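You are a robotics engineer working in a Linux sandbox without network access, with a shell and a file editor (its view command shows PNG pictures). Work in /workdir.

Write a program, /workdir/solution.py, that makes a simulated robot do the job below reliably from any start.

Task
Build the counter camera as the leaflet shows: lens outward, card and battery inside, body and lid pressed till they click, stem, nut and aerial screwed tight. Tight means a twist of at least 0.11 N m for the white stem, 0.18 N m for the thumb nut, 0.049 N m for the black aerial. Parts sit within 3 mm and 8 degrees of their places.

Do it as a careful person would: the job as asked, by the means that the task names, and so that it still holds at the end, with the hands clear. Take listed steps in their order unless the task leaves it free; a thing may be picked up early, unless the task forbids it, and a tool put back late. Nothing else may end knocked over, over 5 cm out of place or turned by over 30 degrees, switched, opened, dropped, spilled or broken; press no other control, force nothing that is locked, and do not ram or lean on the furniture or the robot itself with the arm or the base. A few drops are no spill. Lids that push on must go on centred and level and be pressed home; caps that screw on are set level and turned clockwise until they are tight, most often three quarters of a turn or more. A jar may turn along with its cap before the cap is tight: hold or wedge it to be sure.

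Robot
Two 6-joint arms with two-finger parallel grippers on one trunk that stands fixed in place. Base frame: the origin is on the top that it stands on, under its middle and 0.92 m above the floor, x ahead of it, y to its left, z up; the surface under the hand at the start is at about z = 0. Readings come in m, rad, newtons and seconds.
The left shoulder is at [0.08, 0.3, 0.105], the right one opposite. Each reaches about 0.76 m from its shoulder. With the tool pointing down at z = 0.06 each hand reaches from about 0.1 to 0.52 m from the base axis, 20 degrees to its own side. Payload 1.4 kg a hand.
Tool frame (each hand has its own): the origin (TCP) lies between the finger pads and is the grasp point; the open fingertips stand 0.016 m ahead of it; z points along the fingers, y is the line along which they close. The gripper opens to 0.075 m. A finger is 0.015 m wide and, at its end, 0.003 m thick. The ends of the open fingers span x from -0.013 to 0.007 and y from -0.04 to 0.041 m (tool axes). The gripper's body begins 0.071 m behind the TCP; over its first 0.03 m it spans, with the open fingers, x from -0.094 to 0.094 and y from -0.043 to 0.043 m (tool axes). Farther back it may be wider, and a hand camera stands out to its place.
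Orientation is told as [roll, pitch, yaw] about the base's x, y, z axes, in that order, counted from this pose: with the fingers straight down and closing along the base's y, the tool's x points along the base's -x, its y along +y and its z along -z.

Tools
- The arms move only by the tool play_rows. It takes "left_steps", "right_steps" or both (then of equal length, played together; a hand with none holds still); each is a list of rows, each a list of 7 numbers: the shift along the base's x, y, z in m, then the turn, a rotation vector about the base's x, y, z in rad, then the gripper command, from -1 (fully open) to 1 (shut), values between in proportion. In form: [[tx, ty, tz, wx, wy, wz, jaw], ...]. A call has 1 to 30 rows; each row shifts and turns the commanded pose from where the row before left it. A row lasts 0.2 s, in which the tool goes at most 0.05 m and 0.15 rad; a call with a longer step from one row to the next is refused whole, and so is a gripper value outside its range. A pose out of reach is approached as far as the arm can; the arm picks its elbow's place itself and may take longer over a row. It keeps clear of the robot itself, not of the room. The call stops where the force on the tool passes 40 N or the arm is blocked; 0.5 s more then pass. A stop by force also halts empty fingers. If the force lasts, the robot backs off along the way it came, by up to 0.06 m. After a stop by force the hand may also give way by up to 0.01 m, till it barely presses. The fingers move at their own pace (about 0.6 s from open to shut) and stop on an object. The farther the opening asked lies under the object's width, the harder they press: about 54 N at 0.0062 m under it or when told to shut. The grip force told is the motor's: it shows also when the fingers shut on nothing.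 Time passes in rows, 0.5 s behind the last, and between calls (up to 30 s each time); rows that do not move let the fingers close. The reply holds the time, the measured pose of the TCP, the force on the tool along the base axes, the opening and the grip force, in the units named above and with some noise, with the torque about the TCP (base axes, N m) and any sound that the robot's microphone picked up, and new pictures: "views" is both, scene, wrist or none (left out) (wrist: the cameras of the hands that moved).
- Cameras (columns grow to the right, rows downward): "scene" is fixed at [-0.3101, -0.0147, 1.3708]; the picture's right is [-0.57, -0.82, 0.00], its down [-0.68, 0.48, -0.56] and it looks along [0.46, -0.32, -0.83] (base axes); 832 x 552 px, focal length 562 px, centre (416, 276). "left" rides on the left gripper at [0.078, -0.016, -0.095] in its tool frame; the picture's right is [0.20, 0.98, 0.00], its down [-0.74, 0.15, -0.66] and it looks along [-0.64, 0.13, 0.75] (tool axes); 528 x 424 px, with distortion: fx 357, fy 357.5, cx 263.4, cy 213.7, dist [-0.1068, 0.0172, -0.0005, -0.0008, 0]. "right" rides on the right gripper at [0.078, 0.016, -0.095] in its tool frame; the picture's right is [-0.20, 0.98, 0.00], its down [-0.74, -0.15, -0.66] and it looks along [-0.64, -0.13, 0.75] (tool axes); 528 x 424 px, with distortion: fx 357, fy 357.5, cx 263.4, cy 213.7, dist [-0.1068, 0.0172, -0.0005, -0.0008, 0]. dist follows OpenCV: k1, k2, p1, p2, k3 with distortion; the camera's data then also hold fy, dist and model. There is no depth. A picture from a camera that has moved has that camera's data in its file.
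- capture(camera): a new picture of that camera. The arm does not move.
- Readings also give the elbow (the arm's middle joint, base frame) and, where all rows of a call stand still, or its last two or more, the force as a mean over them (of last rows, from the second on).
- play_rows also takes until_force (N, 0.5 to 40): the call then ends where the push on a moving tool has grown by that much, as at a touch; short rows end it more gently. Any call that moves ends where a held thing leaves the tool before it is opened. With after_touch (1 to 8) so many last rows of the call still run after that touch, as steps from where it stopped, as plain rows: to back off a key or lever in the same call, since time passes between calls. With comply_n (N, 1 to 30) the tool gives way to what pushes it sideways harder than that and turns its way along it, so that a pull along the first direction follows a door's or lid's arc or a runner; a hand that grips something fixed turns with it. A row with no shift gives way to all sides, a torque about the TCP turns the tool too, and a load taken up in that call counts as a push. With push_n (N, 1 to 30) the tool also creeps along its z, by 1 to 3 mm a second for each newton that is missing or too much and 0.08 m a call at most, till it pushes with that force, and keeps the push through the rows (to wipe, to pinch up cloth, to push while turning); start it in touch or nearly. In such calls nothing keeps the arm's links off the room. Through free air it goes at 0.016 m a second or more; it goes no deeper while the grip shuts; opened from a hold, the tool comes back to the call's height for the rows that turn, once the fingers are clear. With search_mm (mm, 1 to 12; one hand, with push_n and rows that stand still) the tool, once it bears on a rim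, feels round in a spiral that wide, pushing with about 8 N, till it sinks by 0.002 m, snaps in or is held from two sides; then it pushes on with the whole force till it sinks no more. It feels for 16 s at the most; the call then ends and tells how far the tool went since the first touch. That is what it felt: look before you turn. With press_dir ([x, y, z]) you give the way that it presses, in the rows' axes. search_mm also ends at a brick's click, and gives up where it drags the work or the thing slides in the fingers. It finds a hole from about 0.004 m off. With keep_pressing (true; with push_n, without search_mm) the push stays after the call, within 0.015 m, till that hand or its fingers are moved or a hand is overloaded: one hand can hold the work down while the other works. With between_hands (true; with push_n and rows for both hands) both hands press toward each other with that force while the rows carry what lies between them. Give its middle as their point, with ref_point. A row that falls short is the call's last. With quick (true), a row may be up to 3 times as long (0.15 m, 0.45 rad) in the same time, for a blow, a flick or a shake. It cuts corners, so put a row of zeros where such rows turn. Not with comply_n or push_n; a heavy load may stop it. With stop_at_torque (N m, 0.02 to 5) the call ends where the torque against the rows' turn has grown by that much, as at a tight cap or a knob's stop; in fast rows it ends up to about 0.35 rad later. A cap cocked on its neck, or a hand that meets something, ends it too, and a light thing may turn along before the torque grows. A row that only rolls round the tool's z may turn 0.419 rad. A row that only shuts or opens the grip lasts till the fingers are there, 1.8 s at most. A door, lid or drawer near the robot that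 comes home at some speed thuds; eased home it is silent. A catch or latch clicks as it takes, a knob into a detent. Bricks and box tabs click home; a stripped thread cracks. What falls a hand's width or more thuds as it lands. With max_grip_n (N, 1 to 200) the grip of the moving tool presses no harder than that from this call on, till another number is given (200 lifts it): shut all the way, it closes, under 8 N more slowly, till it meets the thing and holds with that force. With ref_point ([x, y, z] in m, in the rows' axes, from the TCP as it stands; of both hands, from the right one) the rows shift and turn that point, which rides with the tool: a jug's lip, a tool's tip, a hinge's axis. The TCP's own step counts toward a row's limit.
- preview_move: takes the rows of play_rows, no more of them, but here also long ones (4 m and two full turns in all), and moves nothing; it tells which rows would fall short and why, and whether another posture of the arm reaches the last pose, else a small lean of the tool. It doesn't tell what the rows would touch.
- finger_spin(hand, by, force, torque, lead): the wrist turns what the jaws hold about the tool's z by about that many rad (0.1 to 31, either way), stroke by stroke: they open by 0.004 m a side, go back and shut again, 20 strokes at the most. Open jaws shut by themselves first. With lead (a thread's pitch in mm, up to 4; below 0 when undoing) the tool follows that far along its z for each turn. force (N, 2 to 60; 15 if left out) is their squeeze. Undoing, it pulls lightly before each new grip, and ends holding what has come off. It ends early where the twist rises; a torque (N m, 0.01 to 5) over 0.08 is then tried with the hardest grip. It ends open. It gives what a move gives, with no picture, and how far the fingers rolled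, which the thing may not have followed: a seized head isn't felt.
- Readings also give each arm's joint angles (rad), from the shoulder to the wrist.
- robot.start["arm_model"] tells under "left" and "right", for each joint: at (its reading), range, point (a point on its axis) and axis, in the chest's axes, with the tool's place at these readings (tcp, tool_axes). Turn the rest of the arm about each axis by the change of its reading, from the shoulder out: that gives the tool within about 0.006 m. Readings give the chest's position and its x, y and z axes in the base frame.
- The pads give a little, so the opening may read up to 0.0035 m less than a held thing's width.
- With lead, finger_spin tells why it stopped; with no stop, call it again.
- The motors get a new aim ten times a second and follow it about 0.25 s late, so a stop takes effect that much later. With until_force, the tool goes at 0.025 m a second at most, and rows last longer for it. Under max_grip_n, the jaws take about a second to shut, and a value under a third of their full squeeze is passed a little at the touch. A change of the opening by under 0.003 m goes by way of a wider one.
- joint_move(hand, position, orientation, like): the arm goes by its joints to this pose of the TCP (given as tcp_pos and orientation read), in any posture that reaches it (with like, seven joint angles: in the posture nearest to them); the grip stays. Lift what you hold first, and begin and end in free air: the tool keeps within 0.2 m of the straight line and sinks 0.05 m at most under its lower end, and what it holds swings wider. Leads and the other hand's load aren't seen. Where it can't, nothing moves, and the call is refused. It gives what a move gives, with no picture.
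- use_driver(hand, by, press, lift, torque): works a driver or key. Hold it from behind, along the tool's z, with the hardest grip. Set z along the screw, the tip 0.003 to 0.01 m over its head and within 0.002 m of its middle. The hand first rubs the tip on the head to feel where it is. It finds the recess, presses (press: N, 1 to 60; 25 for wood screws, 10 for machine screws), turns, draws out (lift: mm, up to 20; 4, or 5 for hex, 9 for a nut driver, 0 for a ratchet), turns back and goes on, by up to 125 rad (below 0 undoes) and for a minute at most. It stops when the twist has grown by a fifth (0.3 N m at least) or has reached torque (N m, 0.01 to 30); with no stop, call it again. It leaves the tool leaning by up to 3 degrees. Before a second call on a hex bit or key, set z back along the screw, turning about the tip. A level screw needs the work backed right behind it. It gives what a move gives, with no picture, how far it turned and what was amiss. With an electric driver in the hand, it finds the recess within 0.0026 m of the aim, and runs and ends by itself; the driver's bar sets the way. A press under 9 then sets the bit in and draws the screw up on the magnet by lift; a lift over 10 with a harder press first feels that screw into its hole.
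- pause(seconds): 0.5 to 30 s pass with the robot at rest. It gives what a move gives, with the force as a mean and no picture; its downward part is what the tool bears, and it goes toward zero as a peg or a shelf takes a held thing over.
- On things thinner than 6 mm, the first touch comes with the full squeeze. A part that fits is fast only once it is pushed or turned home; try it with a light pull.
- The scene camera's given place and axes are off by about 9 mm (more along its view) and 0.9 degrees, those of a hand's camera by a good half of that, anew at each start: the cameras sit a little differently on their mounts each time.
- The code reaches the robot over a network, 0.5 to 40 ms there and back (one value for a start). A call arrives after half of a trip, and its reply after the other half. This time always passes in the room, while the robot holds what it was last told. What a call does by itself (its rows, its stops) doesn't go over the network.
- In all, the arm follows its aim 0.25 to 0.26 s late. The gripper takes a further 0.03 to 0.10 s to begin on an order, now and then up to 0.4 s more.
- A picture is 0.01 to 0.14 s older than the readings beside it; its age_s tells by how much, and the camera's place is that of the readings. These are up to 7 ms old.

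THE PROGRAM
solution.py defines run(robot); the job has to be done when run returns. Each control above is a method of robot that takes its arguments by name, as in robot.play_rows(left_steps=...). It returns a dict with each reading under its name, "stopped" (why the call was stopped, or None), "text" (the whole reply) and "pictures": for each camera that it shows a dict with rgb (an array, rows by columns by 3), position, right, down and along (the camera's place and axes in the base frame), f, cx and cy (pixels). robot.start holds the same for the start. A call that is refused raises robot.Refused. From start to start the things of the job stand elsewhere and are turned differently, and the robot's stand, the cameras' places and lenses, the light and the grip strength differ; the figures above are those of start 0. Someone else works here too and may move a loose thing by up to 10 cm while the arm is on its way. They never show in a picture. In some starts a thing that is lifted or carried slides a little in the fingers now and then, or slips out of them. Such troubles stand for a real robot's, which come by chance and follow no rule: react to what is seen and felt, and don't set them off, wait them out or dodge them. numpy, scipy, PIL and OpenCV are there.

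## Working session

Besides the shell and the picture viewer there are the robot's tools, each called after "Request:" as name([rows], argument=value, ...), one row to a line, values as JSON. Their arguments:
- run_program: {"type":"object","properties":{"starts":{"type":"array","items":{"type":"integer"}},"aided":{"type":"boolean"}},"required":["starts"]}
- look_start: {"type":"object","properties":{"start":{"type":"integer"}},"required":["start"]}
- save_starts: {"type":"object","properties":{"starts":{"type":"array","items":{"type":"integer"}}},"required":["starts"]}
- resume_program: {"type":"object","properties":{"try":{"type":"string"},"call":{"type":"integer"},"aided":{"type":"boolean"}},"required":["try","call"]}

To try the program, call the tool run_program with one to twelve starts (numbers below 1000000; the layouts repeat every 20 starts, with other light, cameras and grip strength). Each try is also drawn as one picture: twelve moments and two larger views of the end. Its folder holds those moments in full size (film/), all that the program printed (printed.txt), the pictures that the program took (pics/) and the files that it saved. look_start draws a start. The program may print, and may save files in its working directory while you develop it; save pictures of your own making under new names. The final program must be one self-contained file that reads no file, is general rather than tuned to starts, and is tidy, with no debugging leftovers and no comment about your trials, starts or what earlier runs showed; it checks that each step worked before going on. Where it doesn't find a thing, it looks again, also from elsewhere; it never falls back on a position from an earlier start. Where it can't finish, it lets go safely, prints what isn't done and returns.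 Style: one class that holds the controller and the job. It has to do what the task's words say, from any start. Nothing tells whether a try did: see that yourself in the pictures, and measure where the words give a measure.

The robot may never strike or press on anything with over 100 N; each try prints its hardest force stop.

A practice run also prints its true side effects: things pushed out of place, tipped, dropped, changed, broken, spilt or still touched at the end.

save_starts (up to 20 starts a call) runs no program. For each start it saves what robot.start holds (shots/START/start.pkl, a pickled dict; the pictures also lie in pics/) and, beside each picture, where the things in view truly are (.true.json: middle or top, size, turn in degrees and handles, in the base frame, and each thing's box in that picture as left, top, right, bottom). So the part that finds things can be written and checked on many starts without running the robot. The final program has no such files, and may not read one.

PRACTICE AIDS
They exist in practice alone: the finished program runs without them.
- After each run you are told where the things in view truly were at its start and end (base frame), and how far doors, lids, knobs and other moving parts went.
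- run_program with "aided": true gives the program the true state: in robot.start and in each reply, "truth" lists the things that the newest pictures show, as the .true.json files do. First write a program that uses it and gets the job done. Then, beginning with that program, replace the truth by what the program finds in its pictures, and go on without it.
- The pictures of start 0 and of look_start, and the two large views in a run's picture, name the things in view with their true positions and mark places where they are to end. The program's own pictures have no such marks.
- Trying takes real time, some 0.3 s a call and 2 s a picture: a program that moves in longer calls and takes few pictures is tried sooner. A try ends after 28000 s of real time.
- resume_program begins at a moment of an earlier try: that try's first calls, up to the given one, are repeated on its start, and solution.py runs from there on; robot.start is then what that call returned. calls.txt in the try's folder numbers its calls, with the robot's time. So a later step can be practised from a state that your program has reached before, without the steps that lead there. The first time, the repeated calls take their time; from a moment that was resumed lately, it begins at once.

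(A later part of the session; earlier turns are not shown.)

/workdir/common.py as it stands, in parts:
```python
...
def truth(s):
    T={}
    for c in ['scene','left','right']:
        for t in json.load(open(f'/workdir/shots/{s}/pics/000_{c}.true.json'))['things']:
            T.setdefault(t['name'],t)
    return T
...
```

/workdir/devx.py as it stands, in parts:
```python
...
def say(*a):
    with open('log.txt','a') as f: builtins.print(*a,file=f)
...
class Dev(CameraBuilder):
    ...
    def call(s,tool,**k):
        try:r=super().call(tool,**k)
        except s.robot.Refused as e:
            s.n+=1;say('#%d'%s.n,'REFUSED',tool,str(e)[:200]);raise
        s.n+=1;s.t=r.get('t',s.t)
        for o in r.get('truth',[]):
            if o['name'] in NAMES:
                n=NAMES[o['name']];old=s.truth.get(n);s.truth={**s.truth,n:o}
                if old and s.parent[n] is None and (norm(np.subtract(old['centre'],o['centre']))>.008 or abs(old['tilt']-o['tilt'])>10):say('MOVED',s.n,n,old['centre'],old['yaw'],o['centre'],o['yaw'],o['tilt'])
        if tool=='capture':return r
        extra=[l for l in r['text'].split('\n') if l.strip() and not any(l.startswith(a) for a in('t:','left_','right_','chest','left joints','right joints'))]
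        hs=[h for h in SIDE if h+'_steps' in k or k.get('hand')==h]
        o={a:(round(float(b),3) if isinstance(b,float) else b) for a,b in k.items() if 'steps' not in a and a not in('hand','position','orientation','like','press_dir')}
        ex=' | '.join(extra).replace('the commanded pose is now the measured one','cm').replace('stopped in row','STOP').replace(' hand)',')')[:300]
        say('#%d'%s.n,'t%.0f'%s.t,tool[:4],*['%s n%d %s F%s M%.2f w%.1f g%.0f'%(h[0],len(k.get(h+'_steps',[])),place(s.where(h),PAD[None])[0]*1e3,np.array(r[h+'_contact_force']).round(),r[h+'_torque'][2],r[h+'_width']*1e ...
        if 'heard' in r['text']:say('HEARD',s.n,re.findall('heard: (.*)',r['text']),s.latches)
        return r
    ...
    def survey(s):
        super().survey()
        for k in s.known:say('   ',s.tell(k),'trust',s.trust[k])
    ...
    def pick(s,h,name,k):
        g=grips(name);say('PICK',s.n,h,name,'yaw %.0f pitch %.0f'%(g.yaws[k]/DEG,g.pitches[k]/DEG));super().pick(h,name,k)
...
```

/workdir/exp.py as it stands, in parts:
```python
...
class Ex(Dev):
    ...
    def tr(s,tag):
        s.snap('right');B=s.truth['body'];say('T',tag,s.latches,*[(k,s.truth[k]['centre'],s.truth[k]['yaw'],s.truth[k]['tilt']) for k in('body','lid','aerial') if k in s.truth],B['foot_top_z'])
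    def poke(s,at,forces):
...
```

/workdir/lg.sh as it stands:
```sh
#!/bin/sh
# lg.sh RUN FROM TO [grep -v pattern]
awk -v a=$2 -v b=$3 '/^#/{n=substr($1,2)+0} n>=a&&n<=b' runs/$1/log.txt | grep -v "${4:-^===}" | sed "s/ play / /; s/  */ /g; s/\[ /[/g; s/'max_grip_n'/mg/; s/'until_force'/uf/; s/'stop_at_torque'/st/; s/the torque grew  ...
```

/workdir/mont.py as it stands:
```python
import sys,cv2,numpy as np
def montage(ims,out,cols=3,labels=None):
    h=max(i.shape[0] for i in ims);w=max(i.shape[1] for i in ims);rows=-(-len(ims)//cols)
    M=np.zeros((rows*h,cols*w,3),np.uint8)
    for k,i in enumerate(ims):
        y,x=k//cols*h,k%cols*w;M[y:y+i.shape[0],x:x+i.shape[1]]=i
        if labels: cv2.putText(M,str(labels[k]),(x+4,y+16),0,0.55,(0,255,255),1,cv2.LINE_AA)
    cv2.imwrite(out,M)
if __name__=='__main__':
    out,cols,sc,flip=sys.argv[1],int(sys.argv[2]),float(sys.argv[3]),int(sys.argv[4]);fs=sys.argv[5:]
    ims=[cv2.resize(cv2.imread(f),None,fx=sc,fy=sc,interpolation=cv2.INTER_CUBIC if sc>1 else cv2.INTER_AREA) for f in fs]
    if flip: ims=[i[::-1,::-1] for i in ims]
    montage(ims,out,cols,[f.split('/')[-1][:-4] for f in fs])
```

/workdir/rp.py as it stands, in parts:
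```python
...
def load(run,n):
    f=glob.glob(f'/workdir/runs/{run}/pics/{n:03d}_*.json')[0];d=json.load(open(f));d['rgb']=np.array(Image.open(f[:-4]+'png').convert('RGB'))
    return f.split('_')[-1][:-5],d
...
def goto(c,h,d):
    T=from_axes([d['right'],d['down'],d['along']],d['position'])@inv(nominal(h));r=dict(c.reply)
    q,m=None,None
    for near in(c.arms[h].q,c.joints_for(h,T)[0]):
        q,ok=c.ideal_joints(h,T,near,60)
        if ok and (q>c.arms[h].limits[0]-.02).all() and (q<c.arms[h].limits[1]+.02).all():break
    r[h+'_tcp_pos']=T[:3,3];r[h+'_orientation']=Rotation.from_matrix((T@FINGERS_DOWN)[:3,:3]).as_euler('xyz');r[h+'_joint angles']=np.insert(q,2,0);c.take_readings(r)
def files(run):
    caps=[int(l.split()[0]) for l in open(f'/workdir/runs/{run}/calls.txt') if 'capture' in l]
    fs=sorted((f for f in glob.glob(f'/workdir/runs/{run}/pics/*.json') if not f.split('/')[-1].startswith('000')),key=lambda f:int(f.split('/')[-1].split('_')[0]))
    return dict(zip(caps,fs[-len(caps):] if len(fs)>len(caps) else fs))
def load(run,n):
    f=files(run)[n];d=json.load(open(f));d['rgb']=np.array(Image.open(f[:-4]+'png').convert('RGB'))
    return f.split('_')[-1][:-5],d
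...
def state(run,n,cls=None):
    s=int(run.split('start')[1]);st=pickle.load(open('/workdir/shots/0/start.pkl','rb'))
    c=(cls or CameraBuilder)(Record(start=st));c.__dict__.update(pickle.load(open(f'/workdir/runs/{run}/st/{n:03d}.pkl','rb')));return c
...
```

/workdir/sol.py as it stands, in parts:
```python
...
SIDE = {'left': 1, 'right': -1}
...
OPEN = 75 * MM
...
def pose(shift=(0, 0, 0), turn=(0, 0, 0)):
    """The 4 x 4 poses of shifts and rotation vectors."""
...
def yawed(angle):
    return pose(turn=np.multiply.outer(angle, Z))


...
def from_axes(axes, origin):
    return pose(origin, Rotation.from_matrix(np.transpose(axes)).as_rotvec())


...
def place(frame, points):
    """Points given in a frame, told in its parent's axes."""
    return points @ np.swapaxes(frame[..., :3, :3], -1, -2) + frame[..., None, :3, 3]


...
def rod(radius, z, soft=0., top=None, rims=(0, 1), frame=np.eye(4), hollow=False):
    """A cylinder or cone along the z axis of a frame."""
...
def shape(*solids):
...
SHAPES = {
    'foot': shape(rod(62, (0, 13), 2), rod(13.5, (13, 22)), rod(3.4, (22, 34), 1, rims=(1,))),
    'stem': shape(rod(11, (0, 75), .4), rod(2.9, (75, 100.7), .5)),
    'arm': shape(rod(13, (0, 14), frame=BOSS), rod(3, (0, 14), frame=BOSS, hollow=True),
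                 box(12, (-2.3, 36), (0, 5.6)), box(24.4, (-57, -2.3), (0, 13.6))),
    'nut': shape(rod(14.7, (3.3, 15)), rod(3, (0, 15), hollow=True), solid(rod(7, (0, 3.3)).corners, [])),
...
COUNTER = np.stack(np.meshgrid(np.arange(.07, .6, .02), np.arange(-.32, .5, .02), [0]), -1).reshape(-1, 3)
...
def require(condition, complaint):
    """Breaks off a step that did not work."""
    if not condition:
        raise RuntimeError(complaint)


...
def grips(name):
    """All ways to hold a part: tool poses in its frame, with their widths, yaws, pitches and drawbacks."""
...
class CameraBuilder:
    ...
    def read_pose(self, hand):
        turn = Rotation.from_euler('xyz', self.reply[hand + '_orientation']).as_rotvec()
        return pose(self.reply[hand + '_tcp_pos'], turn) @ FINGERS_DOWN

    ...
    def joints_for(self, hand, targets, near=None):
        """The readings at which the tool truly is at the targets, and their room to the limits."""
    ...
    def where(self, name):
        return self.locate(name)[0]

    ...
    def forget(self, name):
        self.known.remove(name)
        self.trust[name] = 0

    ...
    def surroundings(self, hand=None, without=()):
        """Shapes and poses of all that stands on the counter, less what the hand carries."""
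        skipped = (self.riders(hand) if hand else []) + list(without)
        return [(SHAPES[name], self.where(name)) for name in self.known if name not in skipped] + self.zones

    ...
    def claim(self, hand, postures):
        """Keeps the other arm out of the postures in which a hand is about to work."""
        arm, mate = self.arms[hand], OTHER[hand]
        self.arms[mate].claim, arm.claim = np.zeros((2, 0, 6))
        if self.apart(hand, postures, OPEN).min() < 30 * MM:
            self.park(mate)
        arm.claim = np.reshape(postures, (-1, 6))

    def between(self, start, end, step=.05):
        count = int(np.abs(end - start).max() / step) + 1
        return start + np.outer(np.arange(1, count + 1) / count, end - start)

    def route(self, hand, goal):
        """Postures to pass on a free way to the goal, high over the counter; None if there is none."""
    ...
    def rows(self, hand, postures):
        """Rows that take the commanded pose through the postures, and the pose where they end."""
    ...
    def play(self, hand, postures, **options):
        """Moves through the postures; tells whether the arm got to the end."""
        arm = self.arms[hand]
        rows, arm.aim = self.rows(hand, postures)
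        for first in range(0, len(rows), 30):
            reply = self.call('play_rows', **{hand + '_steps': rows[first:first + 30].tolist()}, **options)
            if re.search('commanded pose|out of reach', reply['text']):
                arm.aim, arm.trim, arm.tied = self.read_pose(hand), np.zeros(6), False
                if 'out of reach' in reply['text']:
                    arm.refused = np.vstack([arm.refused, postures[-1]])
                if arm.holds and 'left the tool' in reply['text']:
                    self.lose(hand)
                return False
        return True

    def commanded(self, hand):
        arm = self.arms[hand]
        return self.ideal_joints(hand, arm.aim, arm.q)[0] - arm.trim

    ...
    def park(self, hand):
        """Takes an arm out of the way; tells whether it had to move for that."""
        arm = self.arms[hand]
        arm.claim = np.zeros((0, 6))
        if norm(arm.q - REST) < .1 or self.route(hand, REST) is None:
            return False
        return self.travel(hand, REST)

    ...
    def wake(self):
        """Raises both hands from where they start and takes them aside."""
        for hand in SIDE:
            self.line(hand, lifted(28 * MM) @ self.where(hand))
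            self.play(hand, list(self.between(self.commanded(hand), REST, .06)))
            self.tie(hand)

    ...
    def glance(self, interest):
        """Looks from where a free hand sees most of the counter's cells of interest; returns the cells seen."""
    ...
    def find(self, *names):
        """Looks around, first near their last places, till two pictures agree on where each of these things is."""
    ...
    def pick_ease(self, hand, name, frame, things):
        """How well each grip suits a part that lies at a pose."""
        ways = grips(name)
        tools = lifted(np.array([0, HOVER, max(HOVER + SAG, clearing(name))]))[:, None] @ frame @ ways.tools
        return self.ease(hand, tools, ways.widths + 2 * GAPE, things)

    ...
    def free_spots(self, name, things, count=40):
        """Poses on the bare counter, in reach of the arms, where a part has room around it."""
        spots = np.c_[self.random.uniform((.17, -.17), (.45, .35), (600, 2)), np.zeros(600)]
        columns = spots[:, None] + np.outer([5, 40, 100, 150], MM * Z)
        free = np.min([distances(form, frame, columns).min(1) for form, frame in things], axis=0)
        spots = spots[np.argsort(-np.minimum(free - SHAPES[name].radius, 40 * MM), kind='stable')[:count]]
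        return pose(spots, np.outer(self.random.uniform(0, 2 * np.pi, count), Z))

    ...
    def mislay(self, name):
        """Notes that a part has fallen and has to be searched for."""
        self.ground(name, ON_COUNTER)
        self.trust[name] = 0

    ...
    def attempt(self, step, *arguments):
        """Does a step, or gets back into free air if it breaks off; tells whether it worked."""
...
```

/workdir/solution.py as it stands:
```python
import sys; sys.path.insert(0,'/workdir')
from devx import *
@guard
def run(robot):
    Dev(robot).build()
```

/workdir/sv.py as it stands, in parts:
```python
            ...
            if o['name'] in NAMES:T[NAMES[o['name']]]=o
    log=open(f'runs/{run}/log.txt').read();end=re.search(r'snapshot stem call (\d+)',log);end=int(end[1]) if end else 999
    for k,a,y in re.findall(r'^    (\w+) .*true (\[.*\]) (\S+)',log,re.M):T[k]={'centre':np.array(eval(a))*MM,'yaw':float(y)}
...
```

View /workdir/v/m.png

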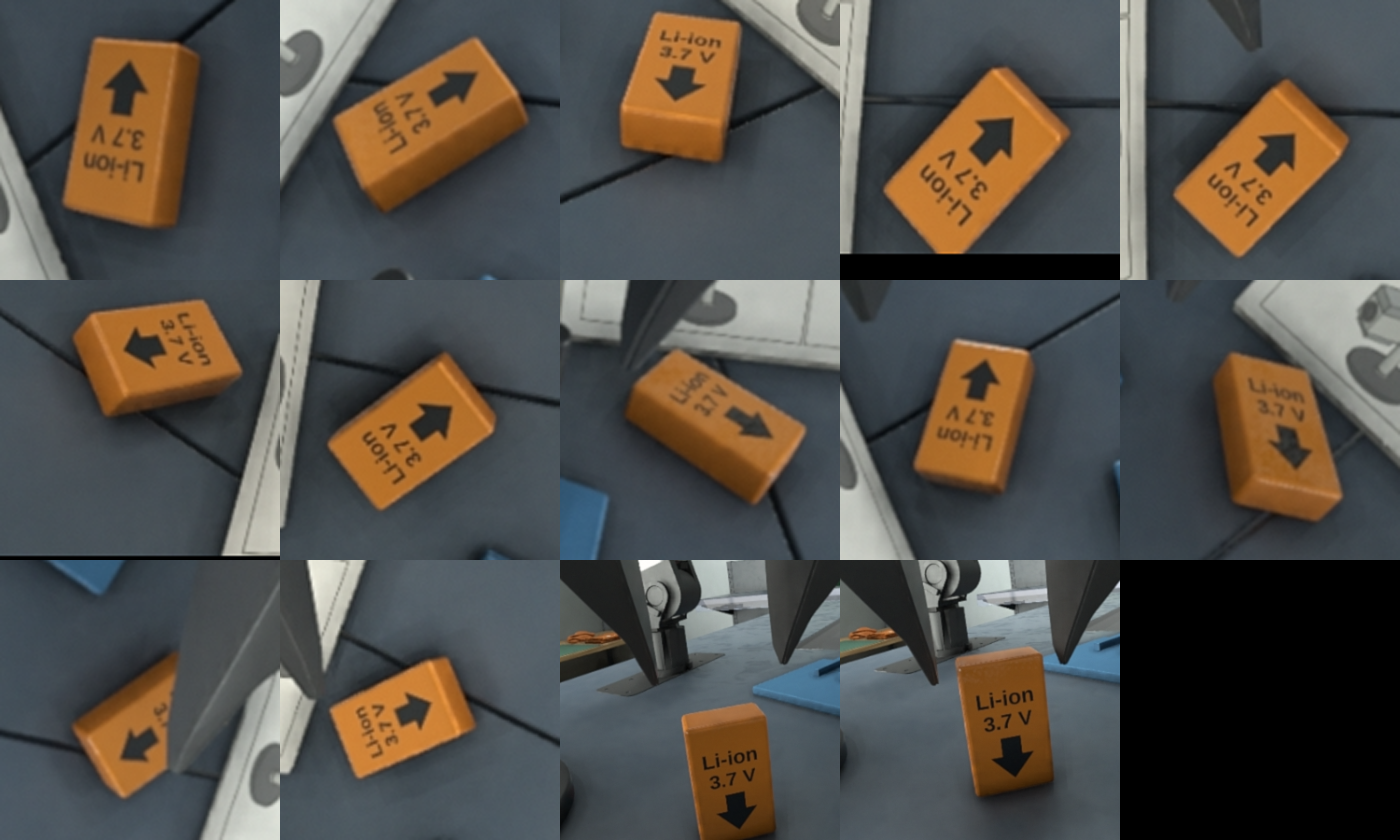

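```bash
cd /workdir && cat > drop.py <<'E'
import sys; sys.path.insert(0,'/workdir')
from devx import *
class Drop(Dev):
    def toss(s,name):
        s.find(name);things=s.surroundings(without=[name]);g=grips(name)
        e=np.array([s.pick_ease(h,name,s.where(name),things) for h in SIDE]);w=np.where(e>0,e-g.costs-g.spare,-9);i,k=np.unravel_index(w.argmax(),w.shape);h=list(SIDE)[i]
        require(w.max()>-8,'no grip');s.pick(h,name,k);arm=s.arms[h]
        rnd=np.random.default_rng(s.n);spot=s.free_spots(name,s.surroundings(h))[0]
        T=s.where(name).copy();T[:3,3]=spot[:3,3]+Z*rnd.uniform(.1,.22)
        tools=(T@yawed(np.arange(8)*np.pi/4))@inv(s.value[name]);q,m=s.joints_for(h,tools);k=(np.where(m>.15,-norm(q-arm.q,axis=1),-99)).argmax()
        s.claim(h,q[k]);way=s.route(h,q[k]);require(way,'no way');P=[];a=s.commanded(h)
        for b in way:P+=list(s.between(a,b,.1));a=b
        rows,arm.aim=s.rows(h,P);rows[max(len(rows)-rnd.integers(2,5),0):,6]=-1;arm.jaw=OPEN;arm.holds=None
        for f in range(0,len(rows),30):
            r=s.call('play_rows',**{h+'_steps':rows[f:f+30].tolist()})
            if 'commanded pose' in r['text']:arm.aim=s.read_pose(h);arm.tied=False;break
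        z=s.where(name)[:3,3].copy();s.mislay(name);s.call('pause',seconds=2);s.park(h);s.call('capture',camera='scene');o=s.truth[name]
        say('DROP',name,'from',z*1e3,'to',np.array(o['centre'])*1e3,'tilt',o['tilt']);s.forget(name)
        s.zones=s.zones+[(shape(rod(SHAPES[name].radius*1e3,(0,o['foot_top_z'][1]*1e3))),pose(np.multiply(o['centre'],(1,1,0))))]
        for _ in range(2):
            d=norm(COUNTER[:,:2]-o['centre'][:2],axis=1);s.glance(np.exp(-(d/.02)**2)+1e-9);say('SEE',s.n,name)
    def search(s,*a):
        if not hasattr(s,'go'):super().search(*a)
@guard
def run(robot):
    s=Drop(robot);s.wake();s.survey();s.go=1
    for name in['card','lid','nut','arm','body','aerial','stem','battery']:s.attempt(s.toss,name)
E
cp drop.py solution.py
```

```text
(no output)
```

Request:
run_program(starts=[49,65,53], aided=true)

```text
start 49: the program ran to its end; ended at 421 s after 231 calls; force stops 0; side effects: none; picture: runs/029_start49/film.png
truly, at the start (base frame, m): round black foot middle [0.153, -0.034, 0.017], turned 30.0 degrees; grey arm middle [0.26, 0.227, 0.023], turned 126.0 degrees; red memory card middle [0.191, -0.193, 0.024], turned -95.0 degrees; orange battery middle [0.275, -0.11, 0.029], turned 70.0 degrees; white stem middle [0.394, 0.26, 0.059], turned -74.0 degrees; thumb nut middle [0.368, 0.163, 0.016], turned 77.0 degrees; white camera body middle [0.391, -0.212, 0.036], turned 68.0 degrees; grey lid middle [0.409, -0.075, 0.012], turned -13.0 degrees; black aerial middle [0.411, 0.202, 0.052], turned -74.0 degrees; green tray middle [0.477, -0.387, 0.008], turned -90.0 degrees; blue parts board middle [0.321, 0.207, 0.01], turned -74.0 degrees; blue parts block middle [0.216, -0.195, 0.01],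 turned -95.0 degrees; small green bag middle [0.248, -0.47, 0.049], its own corners [[0.144, -0.388, 0.049], [0.134, -0.538, 0.049], [0.334, -0.551, 0.048], [0.344, -0.401, 0.048]], 100% lying open; small red bag middle [0.246, -0.467, 0.045], its own corners [[0.137, -0.392, 0.044], [0.136, -0.542, 0.045], [0.336, -0.542, 0.044], [0.337, -0.392, 0.044]], 100% lying open; small red bag middle [0.247, -0.469, 0.041], its own corners [[0.137, -0.394, 0.041], [0.138, -0.544, 0.041], [0.338, -0.544, 0.04], [0.337, -0.394, 0.04]], 100% lying open; small blue bag middle [0.244, -0.468, 0.037], its own corners [[0.135, -0.394, 0.037], [0.135, -0.544, 0.036], [0.335, -0.543, 0.036], [0.335, -0.393, 0.036]], 100% lying open
truly, at the end (base frame, m): round black foot middle [0.153, -0.034, 0.017], turned 30.0 degrees; grey arm middle [0.252, 0.327, 0.007], turned 178.0 degrees; orange battery middle [0.245, -0.099, 0.009], turned 70.0 degrees; white camera body middle [0.156, -0.134, 0.037], turned 135.0 degrees; grey lid middle [0.377, -0.003, 0.025], turned 10.0 degrees; black aerial middle [0.467, -0.261, 0.013], turned 40.0 degrees; blue parts block middle [0.216, -0.195, 0.01], turned -95.0 degrees; blue parts board middle [0.321, 0.207, 0.01], turned -74.0 degrees; small red bag middle [0.246, -0.467, 0.045], its own corners [[0.137, -0.392, 0.044], [0.136, -0.542, 0.045], [0.336, -0.542, 0.044], [0.337, -0.392, 0.044]], 100% lying open; small green bag middle [0.248, -0.47, 0.049], its own corners [[0.144, -0.388, 0.049], [0.134, -0.538, 0.049], [0.334, -0.551, 0.048], [0.344, -0.401, 0.048]], 100% lying open; small red bag middle [0.247, -0.469, 0.041], its own corners [[0.137, -0.394, 0.041], [0.138, -0.544, 0.041], [0.338, -0.544, 0.04], [0.337, -0.394, 0.04]],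 100% lying open; small red bag middle [0.243, -0.465, 0.033], its own corners [[0.128, -0.399, 0.032], [0.139, -0.548, 0.032], [0.339, -0.533, 0.032], [0.327, -0.384, 0.032]], 100% lying open; small blue bag middle [0.244, -0.468, 0.037], its own corners [[0.135, -0.394, 0.037], [0.135, -0.544, 0.036], [0.335, -0.543, 0.036], [0.335, -0.393, 0.036]], 100% lying open; small red bag middle [0.244, -0.481, 0.051], its own corners [[0.14, -0.398, 0.051], [0.129, -0.547, 0.051], [0.329, -0.562, 0.05], [0.339, -0.412, 0.051]], 100% lying open; small green bag middle [0.246, -0.48, 0.043], its own corners [[0.13, -0.415, 0.043], [0.143, -0.564, 0.042], [0.342, -0.548, 0.042], [0.33, -0.398, 0.042]], 100% lying open; small green bag middle [0.242, -0.478, 0.035], its own corners [[0.127, -0.411, 0.034], [0.139, -0.561, 0.034], [0.339, -0.545, 0.034], [0.327, -0.396, 0.034]], 100% lying open
truly, parts that move: spares drawer slides from 0 (shut) to 250 (open) mm: 0 at the start, 0 to 0 on the way, 0 at the end; stationery drawer slides from 0 (shut) to 250 (open) mm: 0 at the start, 0 to 0 on the way, 0 at the end

start 65: the program ran to its end; ended at 295 s after 176 calls; force stops 0; side effects: none; picture: runs/029_start65/film.png
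truly, at the start (base frame, m): round black foot middle [0.293, 0.109, 0.017], turned -75.0 degrees; grey arm middle [0.137, 0.134, 0.007], turned -127.0 degrees; red memory card middle [0.231, -0.092, 0.024], turned -78.0 degrees; orange battery middle [0.103, -0.032, 0.029], turned 31.0 degrees; white stem middle [0.38, 0.323, 0.059], turned -97.0 degrees; thumb nut middle [0.326, 0.454, 0.008], turned -86.0 degrees; white camera body middle [0.4, -0.084, 0.036], turned -97.0 degrees; grey lid middle [0.232, -0.209, 0.012], turned 153.0 degrees; black aerial middle [0.373, 0.263, 0.052], turned -97.0 degrees; green tray middle [0.477, -0.287, 0.008], turned -90.0 degrees; blue parts board middle [0.292, 0.303, 0.01], turned -97.0 degrees; small green bag middle [0.248, -0.37, 0.049], its own corners [[0.144, -0.288, 0.049], [0.134, -0.438, 0.049], [0.334, -0.451, 0.048], [0.344, -0.301, 0.048]], 100% lying open; small red bag middle [0.246, -0.367, 0.045], its own corners [[0.137, -0.292, 0.044], [0.136, -0.442, 0.045], [0.336, -0.442, 0.044], [0.337, -0.292, 0.044]], 100% lying open; small red bag middle [0.244, -0.381, 0.051], its own corners [[0.14, -0.298, 0.051], [0.129, -0.447, 0.051], [0.329, -0.462, 0.05], [0.339, -0.312, 0.051]], 100% lying open; small blue bag middle [0.244, -0.368, 0.037], its own corners [[0.135, -0.294, 0.037], [0.135, -0.444, 0.036], [0.335, -0.443, 0.036], [0.335, -0.293, 0.036]], 100% lying open; small green bag middle [0.246, -0.38, 0.043], its own corners [[0.13, -0.315, 0.043], [0.143, -0.464, 0.042], [0.342, -0.448, 0.042], [0.33, -0.298, 0.042]], 100% lying open
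truly, at the end (base frame, m): round black foot middle [0.293, 0.109, 0.017], turned -75.0 degrees; grey arm middle [0.184, 0.063, 0.007], turned -139.0 degrees; orange battery middle [0.103, -0.032, 0.029], turned 31.0 degrees; white stem middle [0.406, 0.128, 0.011], turned -119.0 degrees; white camera body middle [0.388, -0.148, 0.028], turned 87.0 degrees; grey lid middle [0.198, -0.073, 0.022], turned 151.0 degrees; black aerial middle [0.359, -0.076, 0.007], turned 169.0 degrees; blue parts block middle [0.257, -0.087, 0.01], turned -78.0 degrees; small green bag middle [0.248, -0.37, 0.049], its own corners [[0.144, -0.288, 0.049], [0.134, -0.438, 0.049], [0.334, -0.451, 0.048], [0.344, -0.301, 0.048]], 100% lying open; small red bag middle [0.246, -0.367, 0.045], its own corners [[0.137, -0.292, 0.044], [0.136, -0.442, 0.045], [0.336, -0.442, 0.044], [0.337, -0.292, 0.044]], 100% lying open; small blue bag middle [0.244, -0.368, 0.037], its own corners [[0.135, -0.294, 0.037], [0.135, -0.444, 0.036], [0.335, -0.443, 0.036], [0.335, -0.293, 0.036]], 100% lying open; small red bag middle [0.244, -0.381, 0.051], its own corners [[0.14, -0.298, 0.051], [0.129, -0.447, 0.051], [0.329, -0.462, 0.05], [0.339, -0.312, 0.051]], 100% lying open; small red bag middle [0.243, -0.365, 0.033], its own corners [[0.128, -0.299, 0.032], [0.139, -0.448, 0.032], [0.339, -0.433, 0.032], [0.327, -0.284, 0.032]], 100% lying open; flat brown box middle [0.236, -0.374, 0.015], turned -90.0 degrees; green tray middle [0.477, -0.287, 0.008], turned -90.0 degrees; blue parts board middle [0.291, 0.306, 0.01], turned -96.0 degrees
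truly, parts that move: spares drawer slides from 0 (shut) to 250 (open) mm: 0 at the start, 0 to 0 on the way, 0 at the end

start 53: the program ran to its end; ended at 319 s after 178 calls; force stops 0; side effects: none; picture: runs/029_start53/film.png
truly, at the start (base frame, m): round black foot middle [0.17, 0.008, 0.017], turned 101.0 degrees; grey arm middle [0.438, 0.078, 0.007], turned 38.0 degrees; red memory card middle [0.285, -0.137, 0.024], turned -112.0 degrees; orange battery middle [0.301, 0.082, 0.029], turned -136.0 degrees; white stem middle [0.444, 0.271, 0.059], turned -108.0 degrees; thumb nut middle [0.525, 0.227, 0.008], turned 167.0 degrees; white camera body middle [0.458, -0.073, 0.036], turned -27.0 degrees; grey lid middle [0.209, -0.24, 0.012], turned 81.0 degrees; black aerial middle [0.426, 0.214, 0.052], turned -108.0 degrees; blue parts board middle [0.354, 0.268, 0.01], turned -108.0 degrees; small green bag middle [0.298, -0.42, 0.049], its own corners [[0.194, -0.338, 0.049], [0.184, -0.488, 0.049], [0.384, -0.501, 0.048], [0.394, -0.351, 0.048]], 100% lying open; small red bag middle [0.296, -0.417, 0.045], its own corners [[0.187, -0.342, 0.044], [0.186, -0.492, 0.045], [0.386, -0.492, 0.044], [0.387, -0.342, 0.044]], 100% lying open; green tray middle [0.527, -0.337, 0.008], turned -90.0 degrees; small blue bag middle [0.294, -0.418, 0.037], its own corners [[0.185, -0.344, 0.037], [0.185, -0.494, 0.036], [0.385, -0.493, 0.036], [0.385, -0.343, 0.036]], 100% lying open; small red bag middle [0.293, -0.415, 0.033], its own corners [[0.178, -0.349, 0.032], [0.189, -0.498, 0.032], [0.389, -0.483, 0.032], [0.377, -0.334, 0.032]], 100% lying open; small red bag middle [0.294, -0.431, 0.051], its own corners [[0.19, -0.348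, 0.051], [0.179, -0.497, 0.051], [0.379, -0.512, 0.05], [0.389, -0.362, 0.051]], 100% lying open
truly, at the end (base frame, m): round black foot middle [0.17, 0.008, 0.017], turned 101.0 degrees; grey arm middle [0.43, 0.072, 0.007], turned 29.0 degrees; red memory card middle [0.279, 0.195, 0.012], turned 72.0 degrees; orange battery middle [0.313, 0.097, 0.029], turned -135.0 degrees; white stem middle [0.349, -0.092, 0.011], turned -103.0 degrees; thumb nut middle [0.385, -0.046, 0.036], turned -43.0 degrees; white camera body middle [0.396, -0.033, 0.036], turned -44.0 degrees; grey lid middle [0.201, 0.222, 0.025], turned 22.0 degrees; black aerial middle [0.16, -0.09, 0.007], turned 136.0 degrees; blue parts block middle [0.309, -0.147, 0.01], turned -112.0 degrees; blue parts board middle [0.354, 0.268, 0.01], turned -108.0 degrees; camera leaflet middle [0.624, -0.028, 0.133], turned -90.0 degrees; green tray middle [0.527, -0.337, 0.008], turned -90.0 degrees; small red bag middle [0.296, -0.417, 0.045], its own corners [[0.187, -0.342, 0.044], [0.186, -0.492, 0.045], [0.386, -0.492, 0.044], [0.387, -0.342, 0.044]], 100% lying open; small green bag middle [0.298, -0.42, 0.049], its own corners [[0.194, -0.338, 0.049], [0.184, -0.488, 0.049], [0.384, -0.501, 0.048], [0.394, -0.351, 0.048]], 100% lying open; small red bag middle [0.293, -0.415, 0.033], its own corners [[0.178, -0.349, 0.032], [0.189, -0.498, 0.032], [0.389, -0.483, 0.032], [0.377, -0.334, 0.032]], 100% lying open
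truly, parts that move: spares drawer slides from 0 (shut) to 250 (open) mm: 0 at the start, 0 to 0 on the way, 0 at the end
```

```bash
cd /workdir; grep -h "^DROP\|PRINT" runs/029*/log.txt | sed 's/  */ /g'; python3 - <<'E'
from rp import *
ims=[]
for s in(49,65,53):
    run='029_start%d'%s;F=files(run)
    for l in open(f'runs/{run}/log.txt'):
        if l.startswith('SEE'):
            _,n,name=l.split();n=int(n)
            if n not in F or name in('aerial','stem','battery'):continue
            c=state(run,n);o=c.truth[name];d=load(run,n)[1];T=from_axes([d['right'],d['down'],d['along']],d['position']);p=place(inv(T),np.array([o['centre']]))[0]
            u,v=(p[:2]/p[2]*d['f']+(d['cx'],d['cy'])).clip(0,(527,423)).astype(int)+80;r=40 if name in('card','nut') else 75
            im=cv2.resize(np.pad(d['rgb'],((80,80),(80,80),(0,0)))[v-r:v+r,u-r:u+r,::-1],(200,200),interpolation=cv2.INTER_CUBIC)[::-1,::-1].copy()
            cv2.putText(im,'%d %s %d'%(s,name,o['tilt']),(2,14),0,.5,(0,255,255));ims.append(im)
ims+=[ims[0]*0]*(-len(ims)%8)
cv2.imwrite('v/m.png',np.vstack([np.hstack(ims[i:i+8]) for i in range(0,len(ims),8)]))
E
```

```text
DROP card from [264.5 166.7 40.6] to [307. 92. 1.] tilt 90
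DROP lid from [437.9 10.1 215.8] to [377. -3. 25.] tilt 90
DROP nut from [225.4 302. 183.2] to [122. 264. 8.] tilt 180
PRINT Setback: the fingers missed the arm
DROP body from [ 498.8 -126.6 254.4] to [ 156. -134. 37.] tilt 65
DROP aerial from [ 350.2 -136.2 152.1] to [ 467. -261. 13.] tilt 102
DROP stem from [ 315.1 -128.3 94.7] to [435. -92. 11.] tilt 90
PRINT Setback: found no battery
DROP card from [212.3 161.4 156.7] to [279. 195. 12.] tilt 90
DROP lid from [201.2 164.5 166.5] to [201. 222. 25.] tilt 90
DROP nut from [436.3 -88.5 219.1] to [451. -89. 36.] tilt 90
PRINT Setback: the arm slipped out of the fingers
DROP body from [390. -29.3 170.9] to [396. -34. 36.] tilt 0
DROP aerial from [ 178.9 -179.7 108. ] to [160. -90. 7.] tilt 90
DROP stem from [383. -99.1 47. ] to [349. -92. 11.] tilt 90
DROP battery from [307.8 99.6 109.7] to [313. 97. 29.] tilt 0
DROP card from [418.5 48.2 169. ] to [358. 89. 10.] tilt 65
DROP lid from [195.8 3.6 126. ] to [198. -73. 22.] tilt 23
DROP nut from [407.9 -19.9 147.3] to [283. 12. 8.] tilt 180
DROP arm from [174.7 40.9 145.9] to [183. 62. 7.] tilt 0
DROP body from [ 379. -151.5 111.7] to [ 388. -147. 28.] tilt 90
DROP aerial from [402.5 -12. 185.6] to [359. -76. 7.] tilt 90
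DROP stem from [295.1 166.4 186.1] to [406. 128. 11.] tilt 90
PRINT Setback: the fingers missed the battery
```

View /workdir/v/m.png

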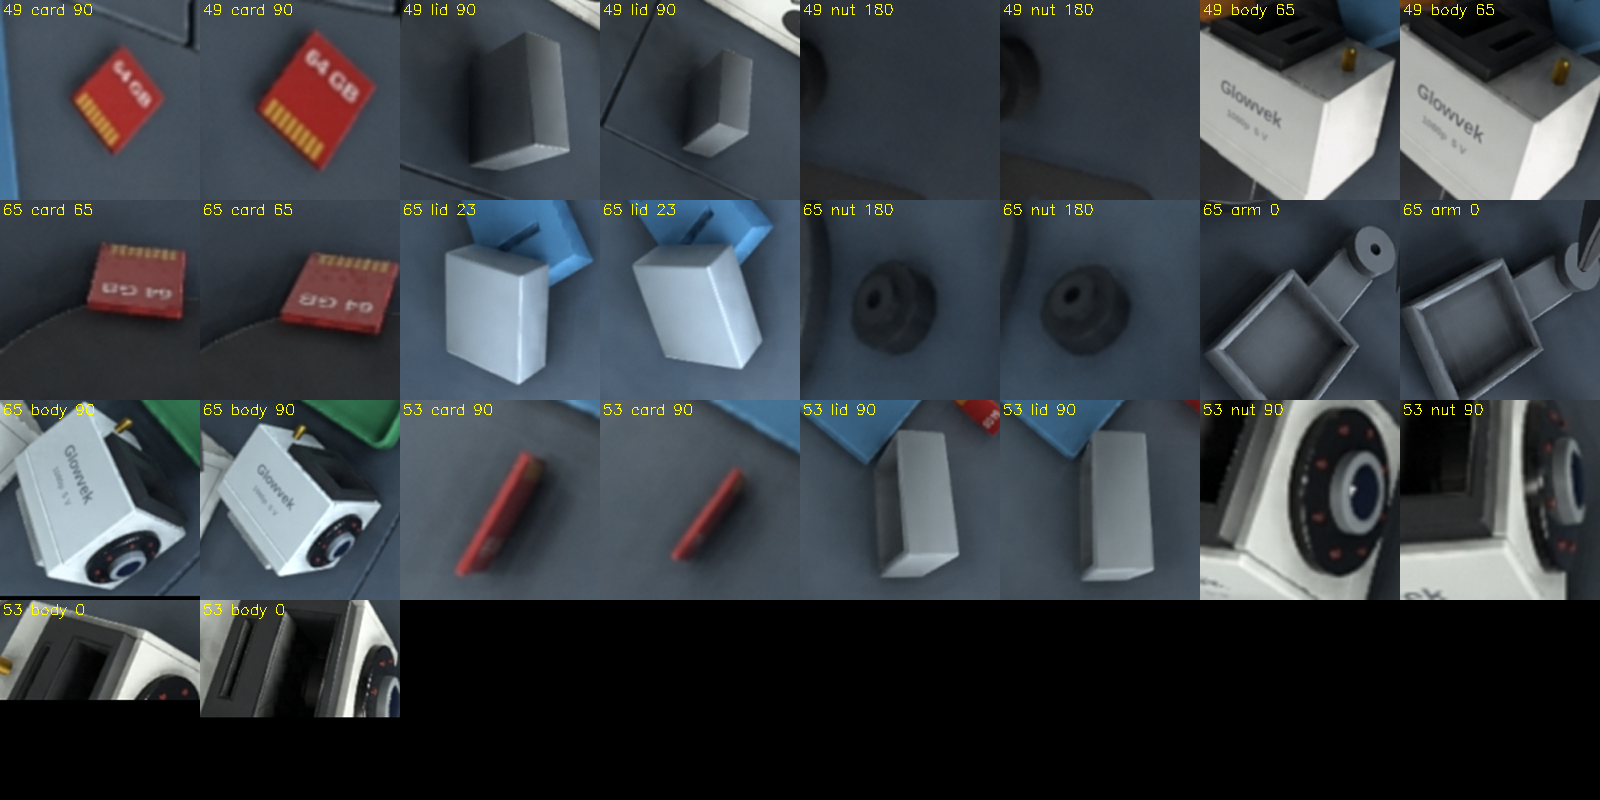

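```bash
cd /workdir && for r in 029_start49 029_start53 029_start65; do for n in $(grep -A1 "PRINT.*\(missed\|slipped\)" runs/$r/log.txt | grep snapshot | awk '{print $5}'); do echo "== $r $n"; W=190 ./lg.sh $r $((n-11)) $n | sed 's/ M[^ ]* / /' ; done; done | cut -c1-190
```

```text
== 029_start49 106
#95 l n1 [227.8 199.7 52.5] F[-0 1 -1] w42.0 g0 
#96 look l left:101/96/0 boar:131/69/2 arm:111/87/6 foot:83/55/2!
#97 l n1 [228.6 199.5 53 ] F[0 1 0] w42.0 g0 
MOVED 98 arm [0.26, 0.228, 0.023] 126.0 [0.257, 0.23, 0.032] 124.0 19
#98 l n3 [225.1 200.6 28.8] F[-1 1 3] w42.3 g1 {uf: 15} 
#99 look l left:100/98/0 boar:101/60/2 arm:93/92/3w foot:38/77/5
MOVED 100 arm [0.257, 0.23, 0.032] 124.0 [0.261, 0.243, 0.023] 137.0 16
#100 l n3 [219.8 201.3 20.5] F[2 -1 1] w41.9 g0 
#101 l n1 [219 203.2 21.4] F[1 0 0] w41.9 g0 
#102 l n1 [218.8 203.3 21.6] F[-0 0 0] w41.9 g0 
#103 l n1 [218.8 203.3 21.6] F[-0 1 -0] w41.9 g0 
#104 l n1 [219 203.4 22 ] F[-0 -0 -0] w41.9 g0 
MOVED 105 arm [0.261, 0.243, 0.023] 137.0 [0.252, 0.327, 0.007] 178.0 0
#105 l n1 [219.8 202.2 23.5] F[0 0 -0] w0.7 g0 {mg: 40} 
#106 l n1 [219.8 202.2 23.5] F[-0 0 -0] w35.6 g0 
PRINT Setback: the fingers missed the arm
== 029_start53 102
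#91 r n5 [421 -116.9 121.9] F[-3 -1 -2] w74.6 g0 
#92 look r righ:102/94/0 body:277/78/1 bloc:16/100/0 arm:32/84/1 leaf:40/97/0w
SEE 92 nut
PICK 92 left arm yaw 240 pitch 0
#93 l n16 [407.8 116 36.4] F[1 0 1] w74.8 g0 
#94 l n1 [408.3 114.9 35.2] F[1 1 0] w41.9 g0 
#95 look l left:104/93/0 arm:117/84/1 body:70/75/1 leaf:17/100/0w batt:15/93/1
#96 l n1 [406.2 114 33.9] F[2 -0 1] w41.9 g0 
#97 l n3 [407.5 113.1 13.7] F[2 -2 0] w41.9 g0 {uf: 15} 
#98 look l left:104/95/0 arm:106/84/1 body:26/91/2 leaf:14/100/0w
#99 l n1 [405.7 112.4 10.1] F[0 -1 1] w41.9 g0 
MOVED 100 arm [0.438, 0.078, 0.007] 38.0 [0.429, 0.068, 0.007] 23.0 0
#100 l n1 [405.2 113 8.3] F[-3 1 -0] w24.1 g35 {mg: 40} 
#101 l n4 [404.5 113 36.4] F[1 -0 -1] w18.0 g0 
#102 l n1 [405.7 112.3 43.6] F[-1 -0 1] w0.1 g0 STOP 1 (left): the held thing left the tool; cm
PRINT Setback: the arm slipped out of the fingers
PICK 102 right body yaw 90 pitch 20
== 029_start65 174
#163 l n1 [154.6 -9.8 39.8] F[0 -1 1] w34.1 g0 
#164 look l left:94/96/0 bloc:54/34/0! batt:48/87/5
#165 l n1 [154.7 -9.7 40 ] F[-2 0 0] w34.1 g0 
#166 l n3 [155.2 -10.1 16.8] F[-0 0 0] w34.1 g0 {uf: 15} 
#167 look l left:94/96/0 bloc:35/25/0! batt:39/86/1
#168 l n1 [149.4 -9.3 13.1] F[3 -1 -2] w34.1 g0 
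#169 l n1 [149.6 -9.2 12.4] F[2 0 0] w34.1 g0 
#170 l n1 [149.6 -9.1 12.5] F[1 0 0] w34.1 g0 
#171 l n1 [149.6 -9.1 12.4] F[1 -1 0] w34.1 g0 
#172 l n1 [149.6 -9.1 12.4] F[1 -1 0] w34.1 g0 
#173 l n1 [149.9 -8.7 12.7] F[-0 0 0] w0.3 g21 {mg: 30} 
#174 l n1 [149.9 -8.8 12.7] F[-0 -0 -0] w28.0 g0 
PRINT Setback: the fingers missed the battery
MOVED 175 nut [0.283, 0.012, 0.008] -160.0 [0.32, 0.021, 0.008] -163.0 180
```

```bash
cd /workdir && python3 mont.py v/m.png 3 .55 0 runs/029_start49/ov_096.jpg runs/029_start49/ov_099.jpg runs/029_start53/ov_098.jpg runs/028_start81/ov_225.jpg runs/029_start65/ov_164.jpg runs/029_start65/ov_167.jpg; grep -h "ADOPT.*batt\|  batt\|PICK.*batt" runs/029_start65/log.txt; for r in runs/026* runs/028*; do n=$(grep "PICK.* arm" $r/log.txt | tail -1 | awk '{print $2}'); echo $r $(grep "PICK.* arm" $r/log.txt | tail -1) $(awk -v a=$n '/^#/{k=substr($1,2)+0} k>a && k<a+14 && /max_grip/{print $0}' $r/log.txt | head -1 | sed 's/.*play//; s/F\[.*\] M[^ ]*//; s/{.*//') $(grep "^SLID.*arm" $r/log.txt | head -1) $(grep -c "^MOVED.*arm" $r/log.txt); done
```

```text
ADOPT 18 battery [101 -32  29] y30 t0 | true [103, -32, 29] 31.0 0 merit 0.91
    battery [100 -31  29] y30 t0 | true [103, -32, 29] 31.0 0 trust 2
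PICK 161 left battery yaw 0 pitch -30
runs/026_start44 PICK 234 left arm yaw 75 pitch 30 l n1 [228. 339.4 23.8] w23.5 g34 0
runs/026_start45 PICK 172 left arm yaw 120 pitch 20 l n1 [152.7 130.6 10.7] w23.0 g40 SLID 182 arm [ 6.8 -0.1 -7.9 166.7 30.2 135.1] 2
runs/026_start46 PICK 227 left arm yaw 105 pitch 20 l n1 [242.7 271.6 25. ] w23.9 g37 SLID 238 arm [ 0.7 -2.6 2.3 -28.8 -23. 2.6] 0
runs/026_start47 PICK 229 right arm yaw 105 pitch 30 0
runs/026_start48 PICK 151 left arm yaw 255 pitch 20 l n1 [370. 161.7 19.9] w24.4 g37 0
runs/026_start56 PICK 186 left arm yaw 300 pitch 30 l n1 [227. 209.8 30.4] w24.2 g40 0
runs/026_start61 PICK 333 right arm yaw 120 pitch 20 r n1 [169.4 92. 8.5] w23.7 g32 SLID 350 arm [ 10.9 -0.7 0.3 17.9 14.4 240.6] 1
runs/026_start62 PICK 158 left arm yaw 300 pitch 10 l n1 [291.6 361.1 6.6] w24.3 g36 SLID 172 arm [ 17. -2.6 0.3 11.1 1.6 339.2] 1
runs/028_start49 PICK 146 right arm yaw 300 pitch 40 r n1 [217.5 203.8 29.2] w22.9 g38 SLID 160 arm [ 6.5 -1.4 2.2 -24.8 8. 121. ] 1
runs/028_start50 PICK 190 left arm yaw 90 pitch 20 l n1 [206.5 318. 28.9] w24.7 g40 0
runs/028_start51 PICK 169 right arm yaw 75 pitch 30 r n1 [237.5 141.9 10. ] w23.8 g41 0
runs/028_start52 PICK 187 left arm yaw 120 pitch 20 l n1 [344.6 172.7 16.9] w23.0 g40 SLID 200 arm [ 7.7 -1.2 0.3 14.3 -30. 145.7] 0
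runs/028_start53 PICK 168 left arm yaw 240 pitch 20 l n1 [407.6 115.9 10.6] w23.1 g35 SLID 182 arm [ -5.4 -0.2 -0.1 6.7 -19.3 -118.3] 0
runs/028_start54 PICK 352 left arm yaw 105 pitch 20 l n1 [211.4 205.7 11. ] w25.2 g35 0
runs/028_start65 PICK 143 left arm yaw 60 pitch 10 l n1 [166.3 107.3 10.2] w23.2 g40 SLID 155 arm [ -9.8 -0.3 -4. 54. 6. -195. ] 1
runs/028_start81 PICK 234 left arm yaw 75 pitch 20 l n1 [142.3 189.1 9.7] w24.3 g34 1
```

View /workdir/v/m.png

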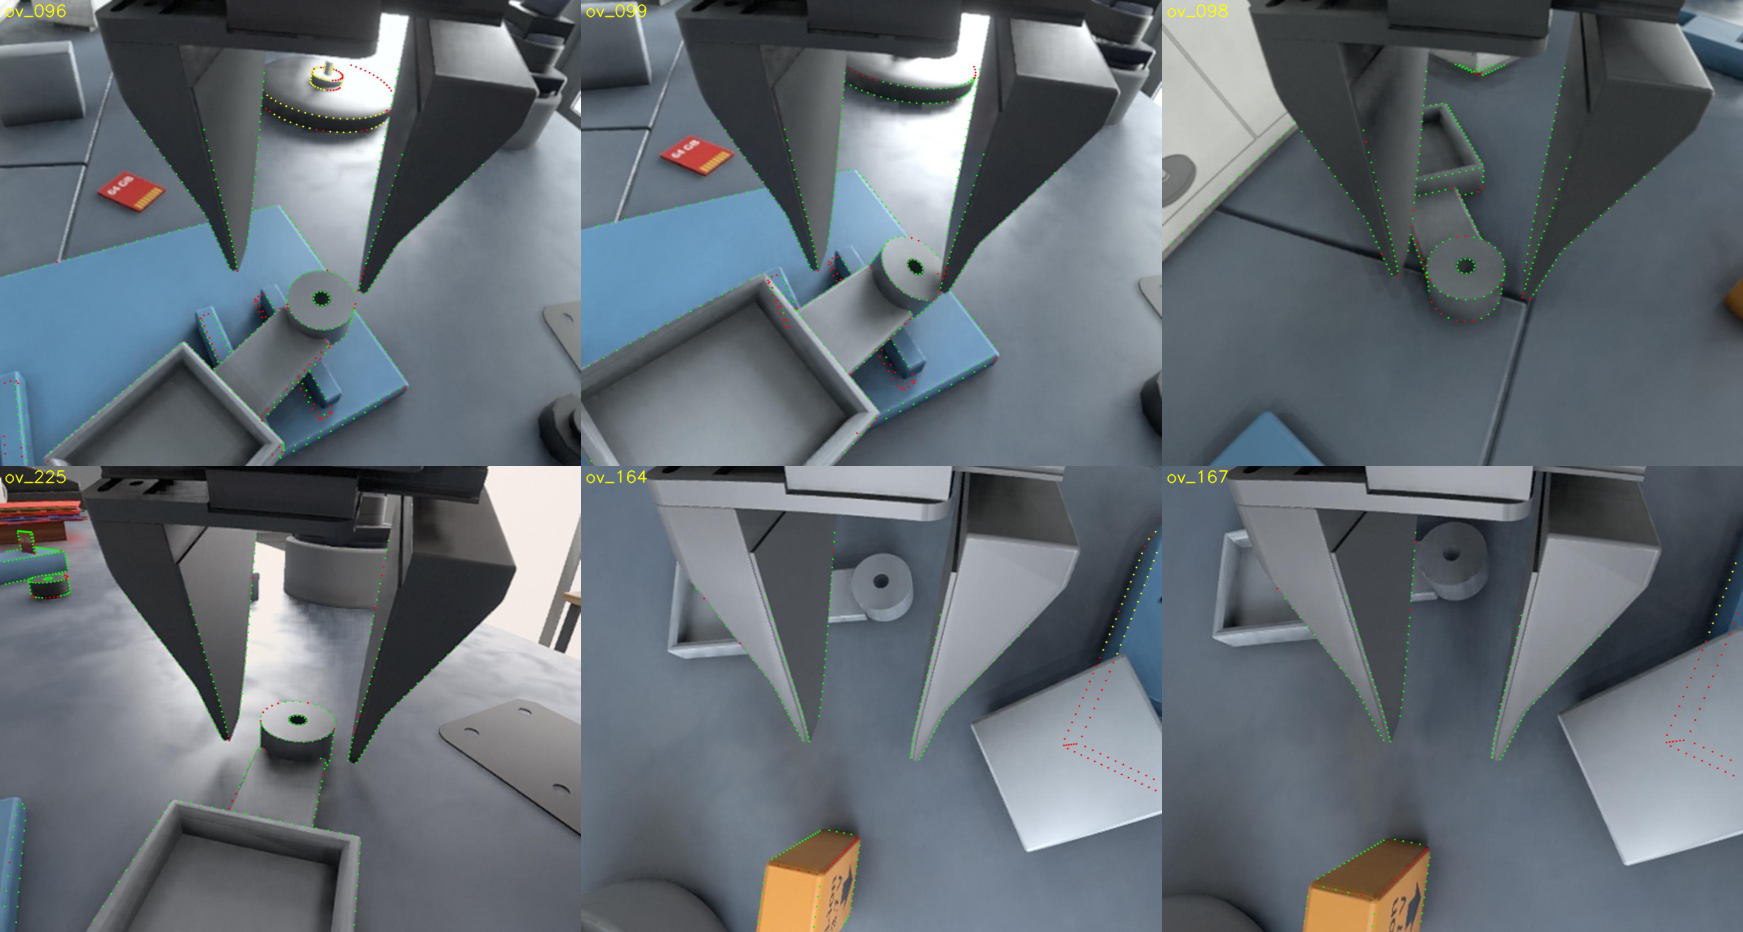

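```bash
cd /workdir && W=190 ./lg.sh 029_start65 159 164; python3 - <<'E'
from rp import *
for n in(161,164,167):
    try:c=state('029_start65',n)
    except Exception as e:print(e);continue
    print(n,c.where('battery')[:3]*(1,1,1,1e3),c.truth['battery'],c.where('left')[:3]*(1,1,1,1e3))
E
```

```text
#159 look l left:103/94/0 boar:21/100/1 leaf:85/100/0w
SEE 159 stem
#160 l n6 [381.3 176.5 105.4] F[1 0 1] M0.01 w75.1 g0 
#161 look l left:103/97/0 foot:62/82/0 leaf:51/96/0
SEE 161 stem
PICK 161 left battery yaw 0 pitch -30
#162 l n22 [155.9 -10 40.7] F[0 0 -0] M-0.02 w75.1 g0 
#163 l n1 [154.6 -9.8 39.8] F[0 -1 1] M-0.01 w34.1 g0 
#164 look l left:94/96/0 bloc:54/34/0! batt:48/87/5
161 [[  0.8  -0.5  -0.   99.2]
 [  0.5   0.8  -0.  -31.6]
 [  0.   -0.    1.    0.1]] {'name': 'orange battery', 'centre': [0.103, -0.032, 0.029], 'size': [0.034, 0.018, 0.057], 'yaw': 31.0, 'tilt': 0, 'foot_top_z': [0.0, 0.057]} [[ -0.7   0.7   0.2 380.3]
 [  0.7   0.7  -0.1 176.4]
 [ -0.1   0.1  -1.  116.4]]
164 [[  0.8  -0.5  -0.   99.2]
 [  0.5   0.8  -0.  -31.6]
 [  0.   -0.    1.    0.1]] {'name': 'orange battery', 'centre': [0.103, -0.032, 0.029], 'size': [0.034, 0.018, 0.057], 'yaw': 31.0, 'tilt': 0, 'foot_top_z': [0.0, 0.057]} [[ -0.7  -0.5  -0.5 160.6]
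 [ -0.4   0.9  -0.2  -6.9]
 [  0.5   0.1  -0.8  48.5]]
167 [[  0.8  -0.5  -0.   99.4]
 [  0.5   0.8  -0.  -31.7]
 [  0.   -0.    1.    0.1]] {'name': 'orange battery', 'centre': [0.103, -0.032, 0.029], 'size': [0.034, 0.018, 0.057], 'yaw': 31.0, 'tilt': 0, 'foot_top_z': [0.0, 0.057]} [[ -0.7  -0.5  -0.5 161.3]
 [ -0.4   0.9  -0.2  -7.2]
 [  0.5   0.1  -0.8  25.6]]
```

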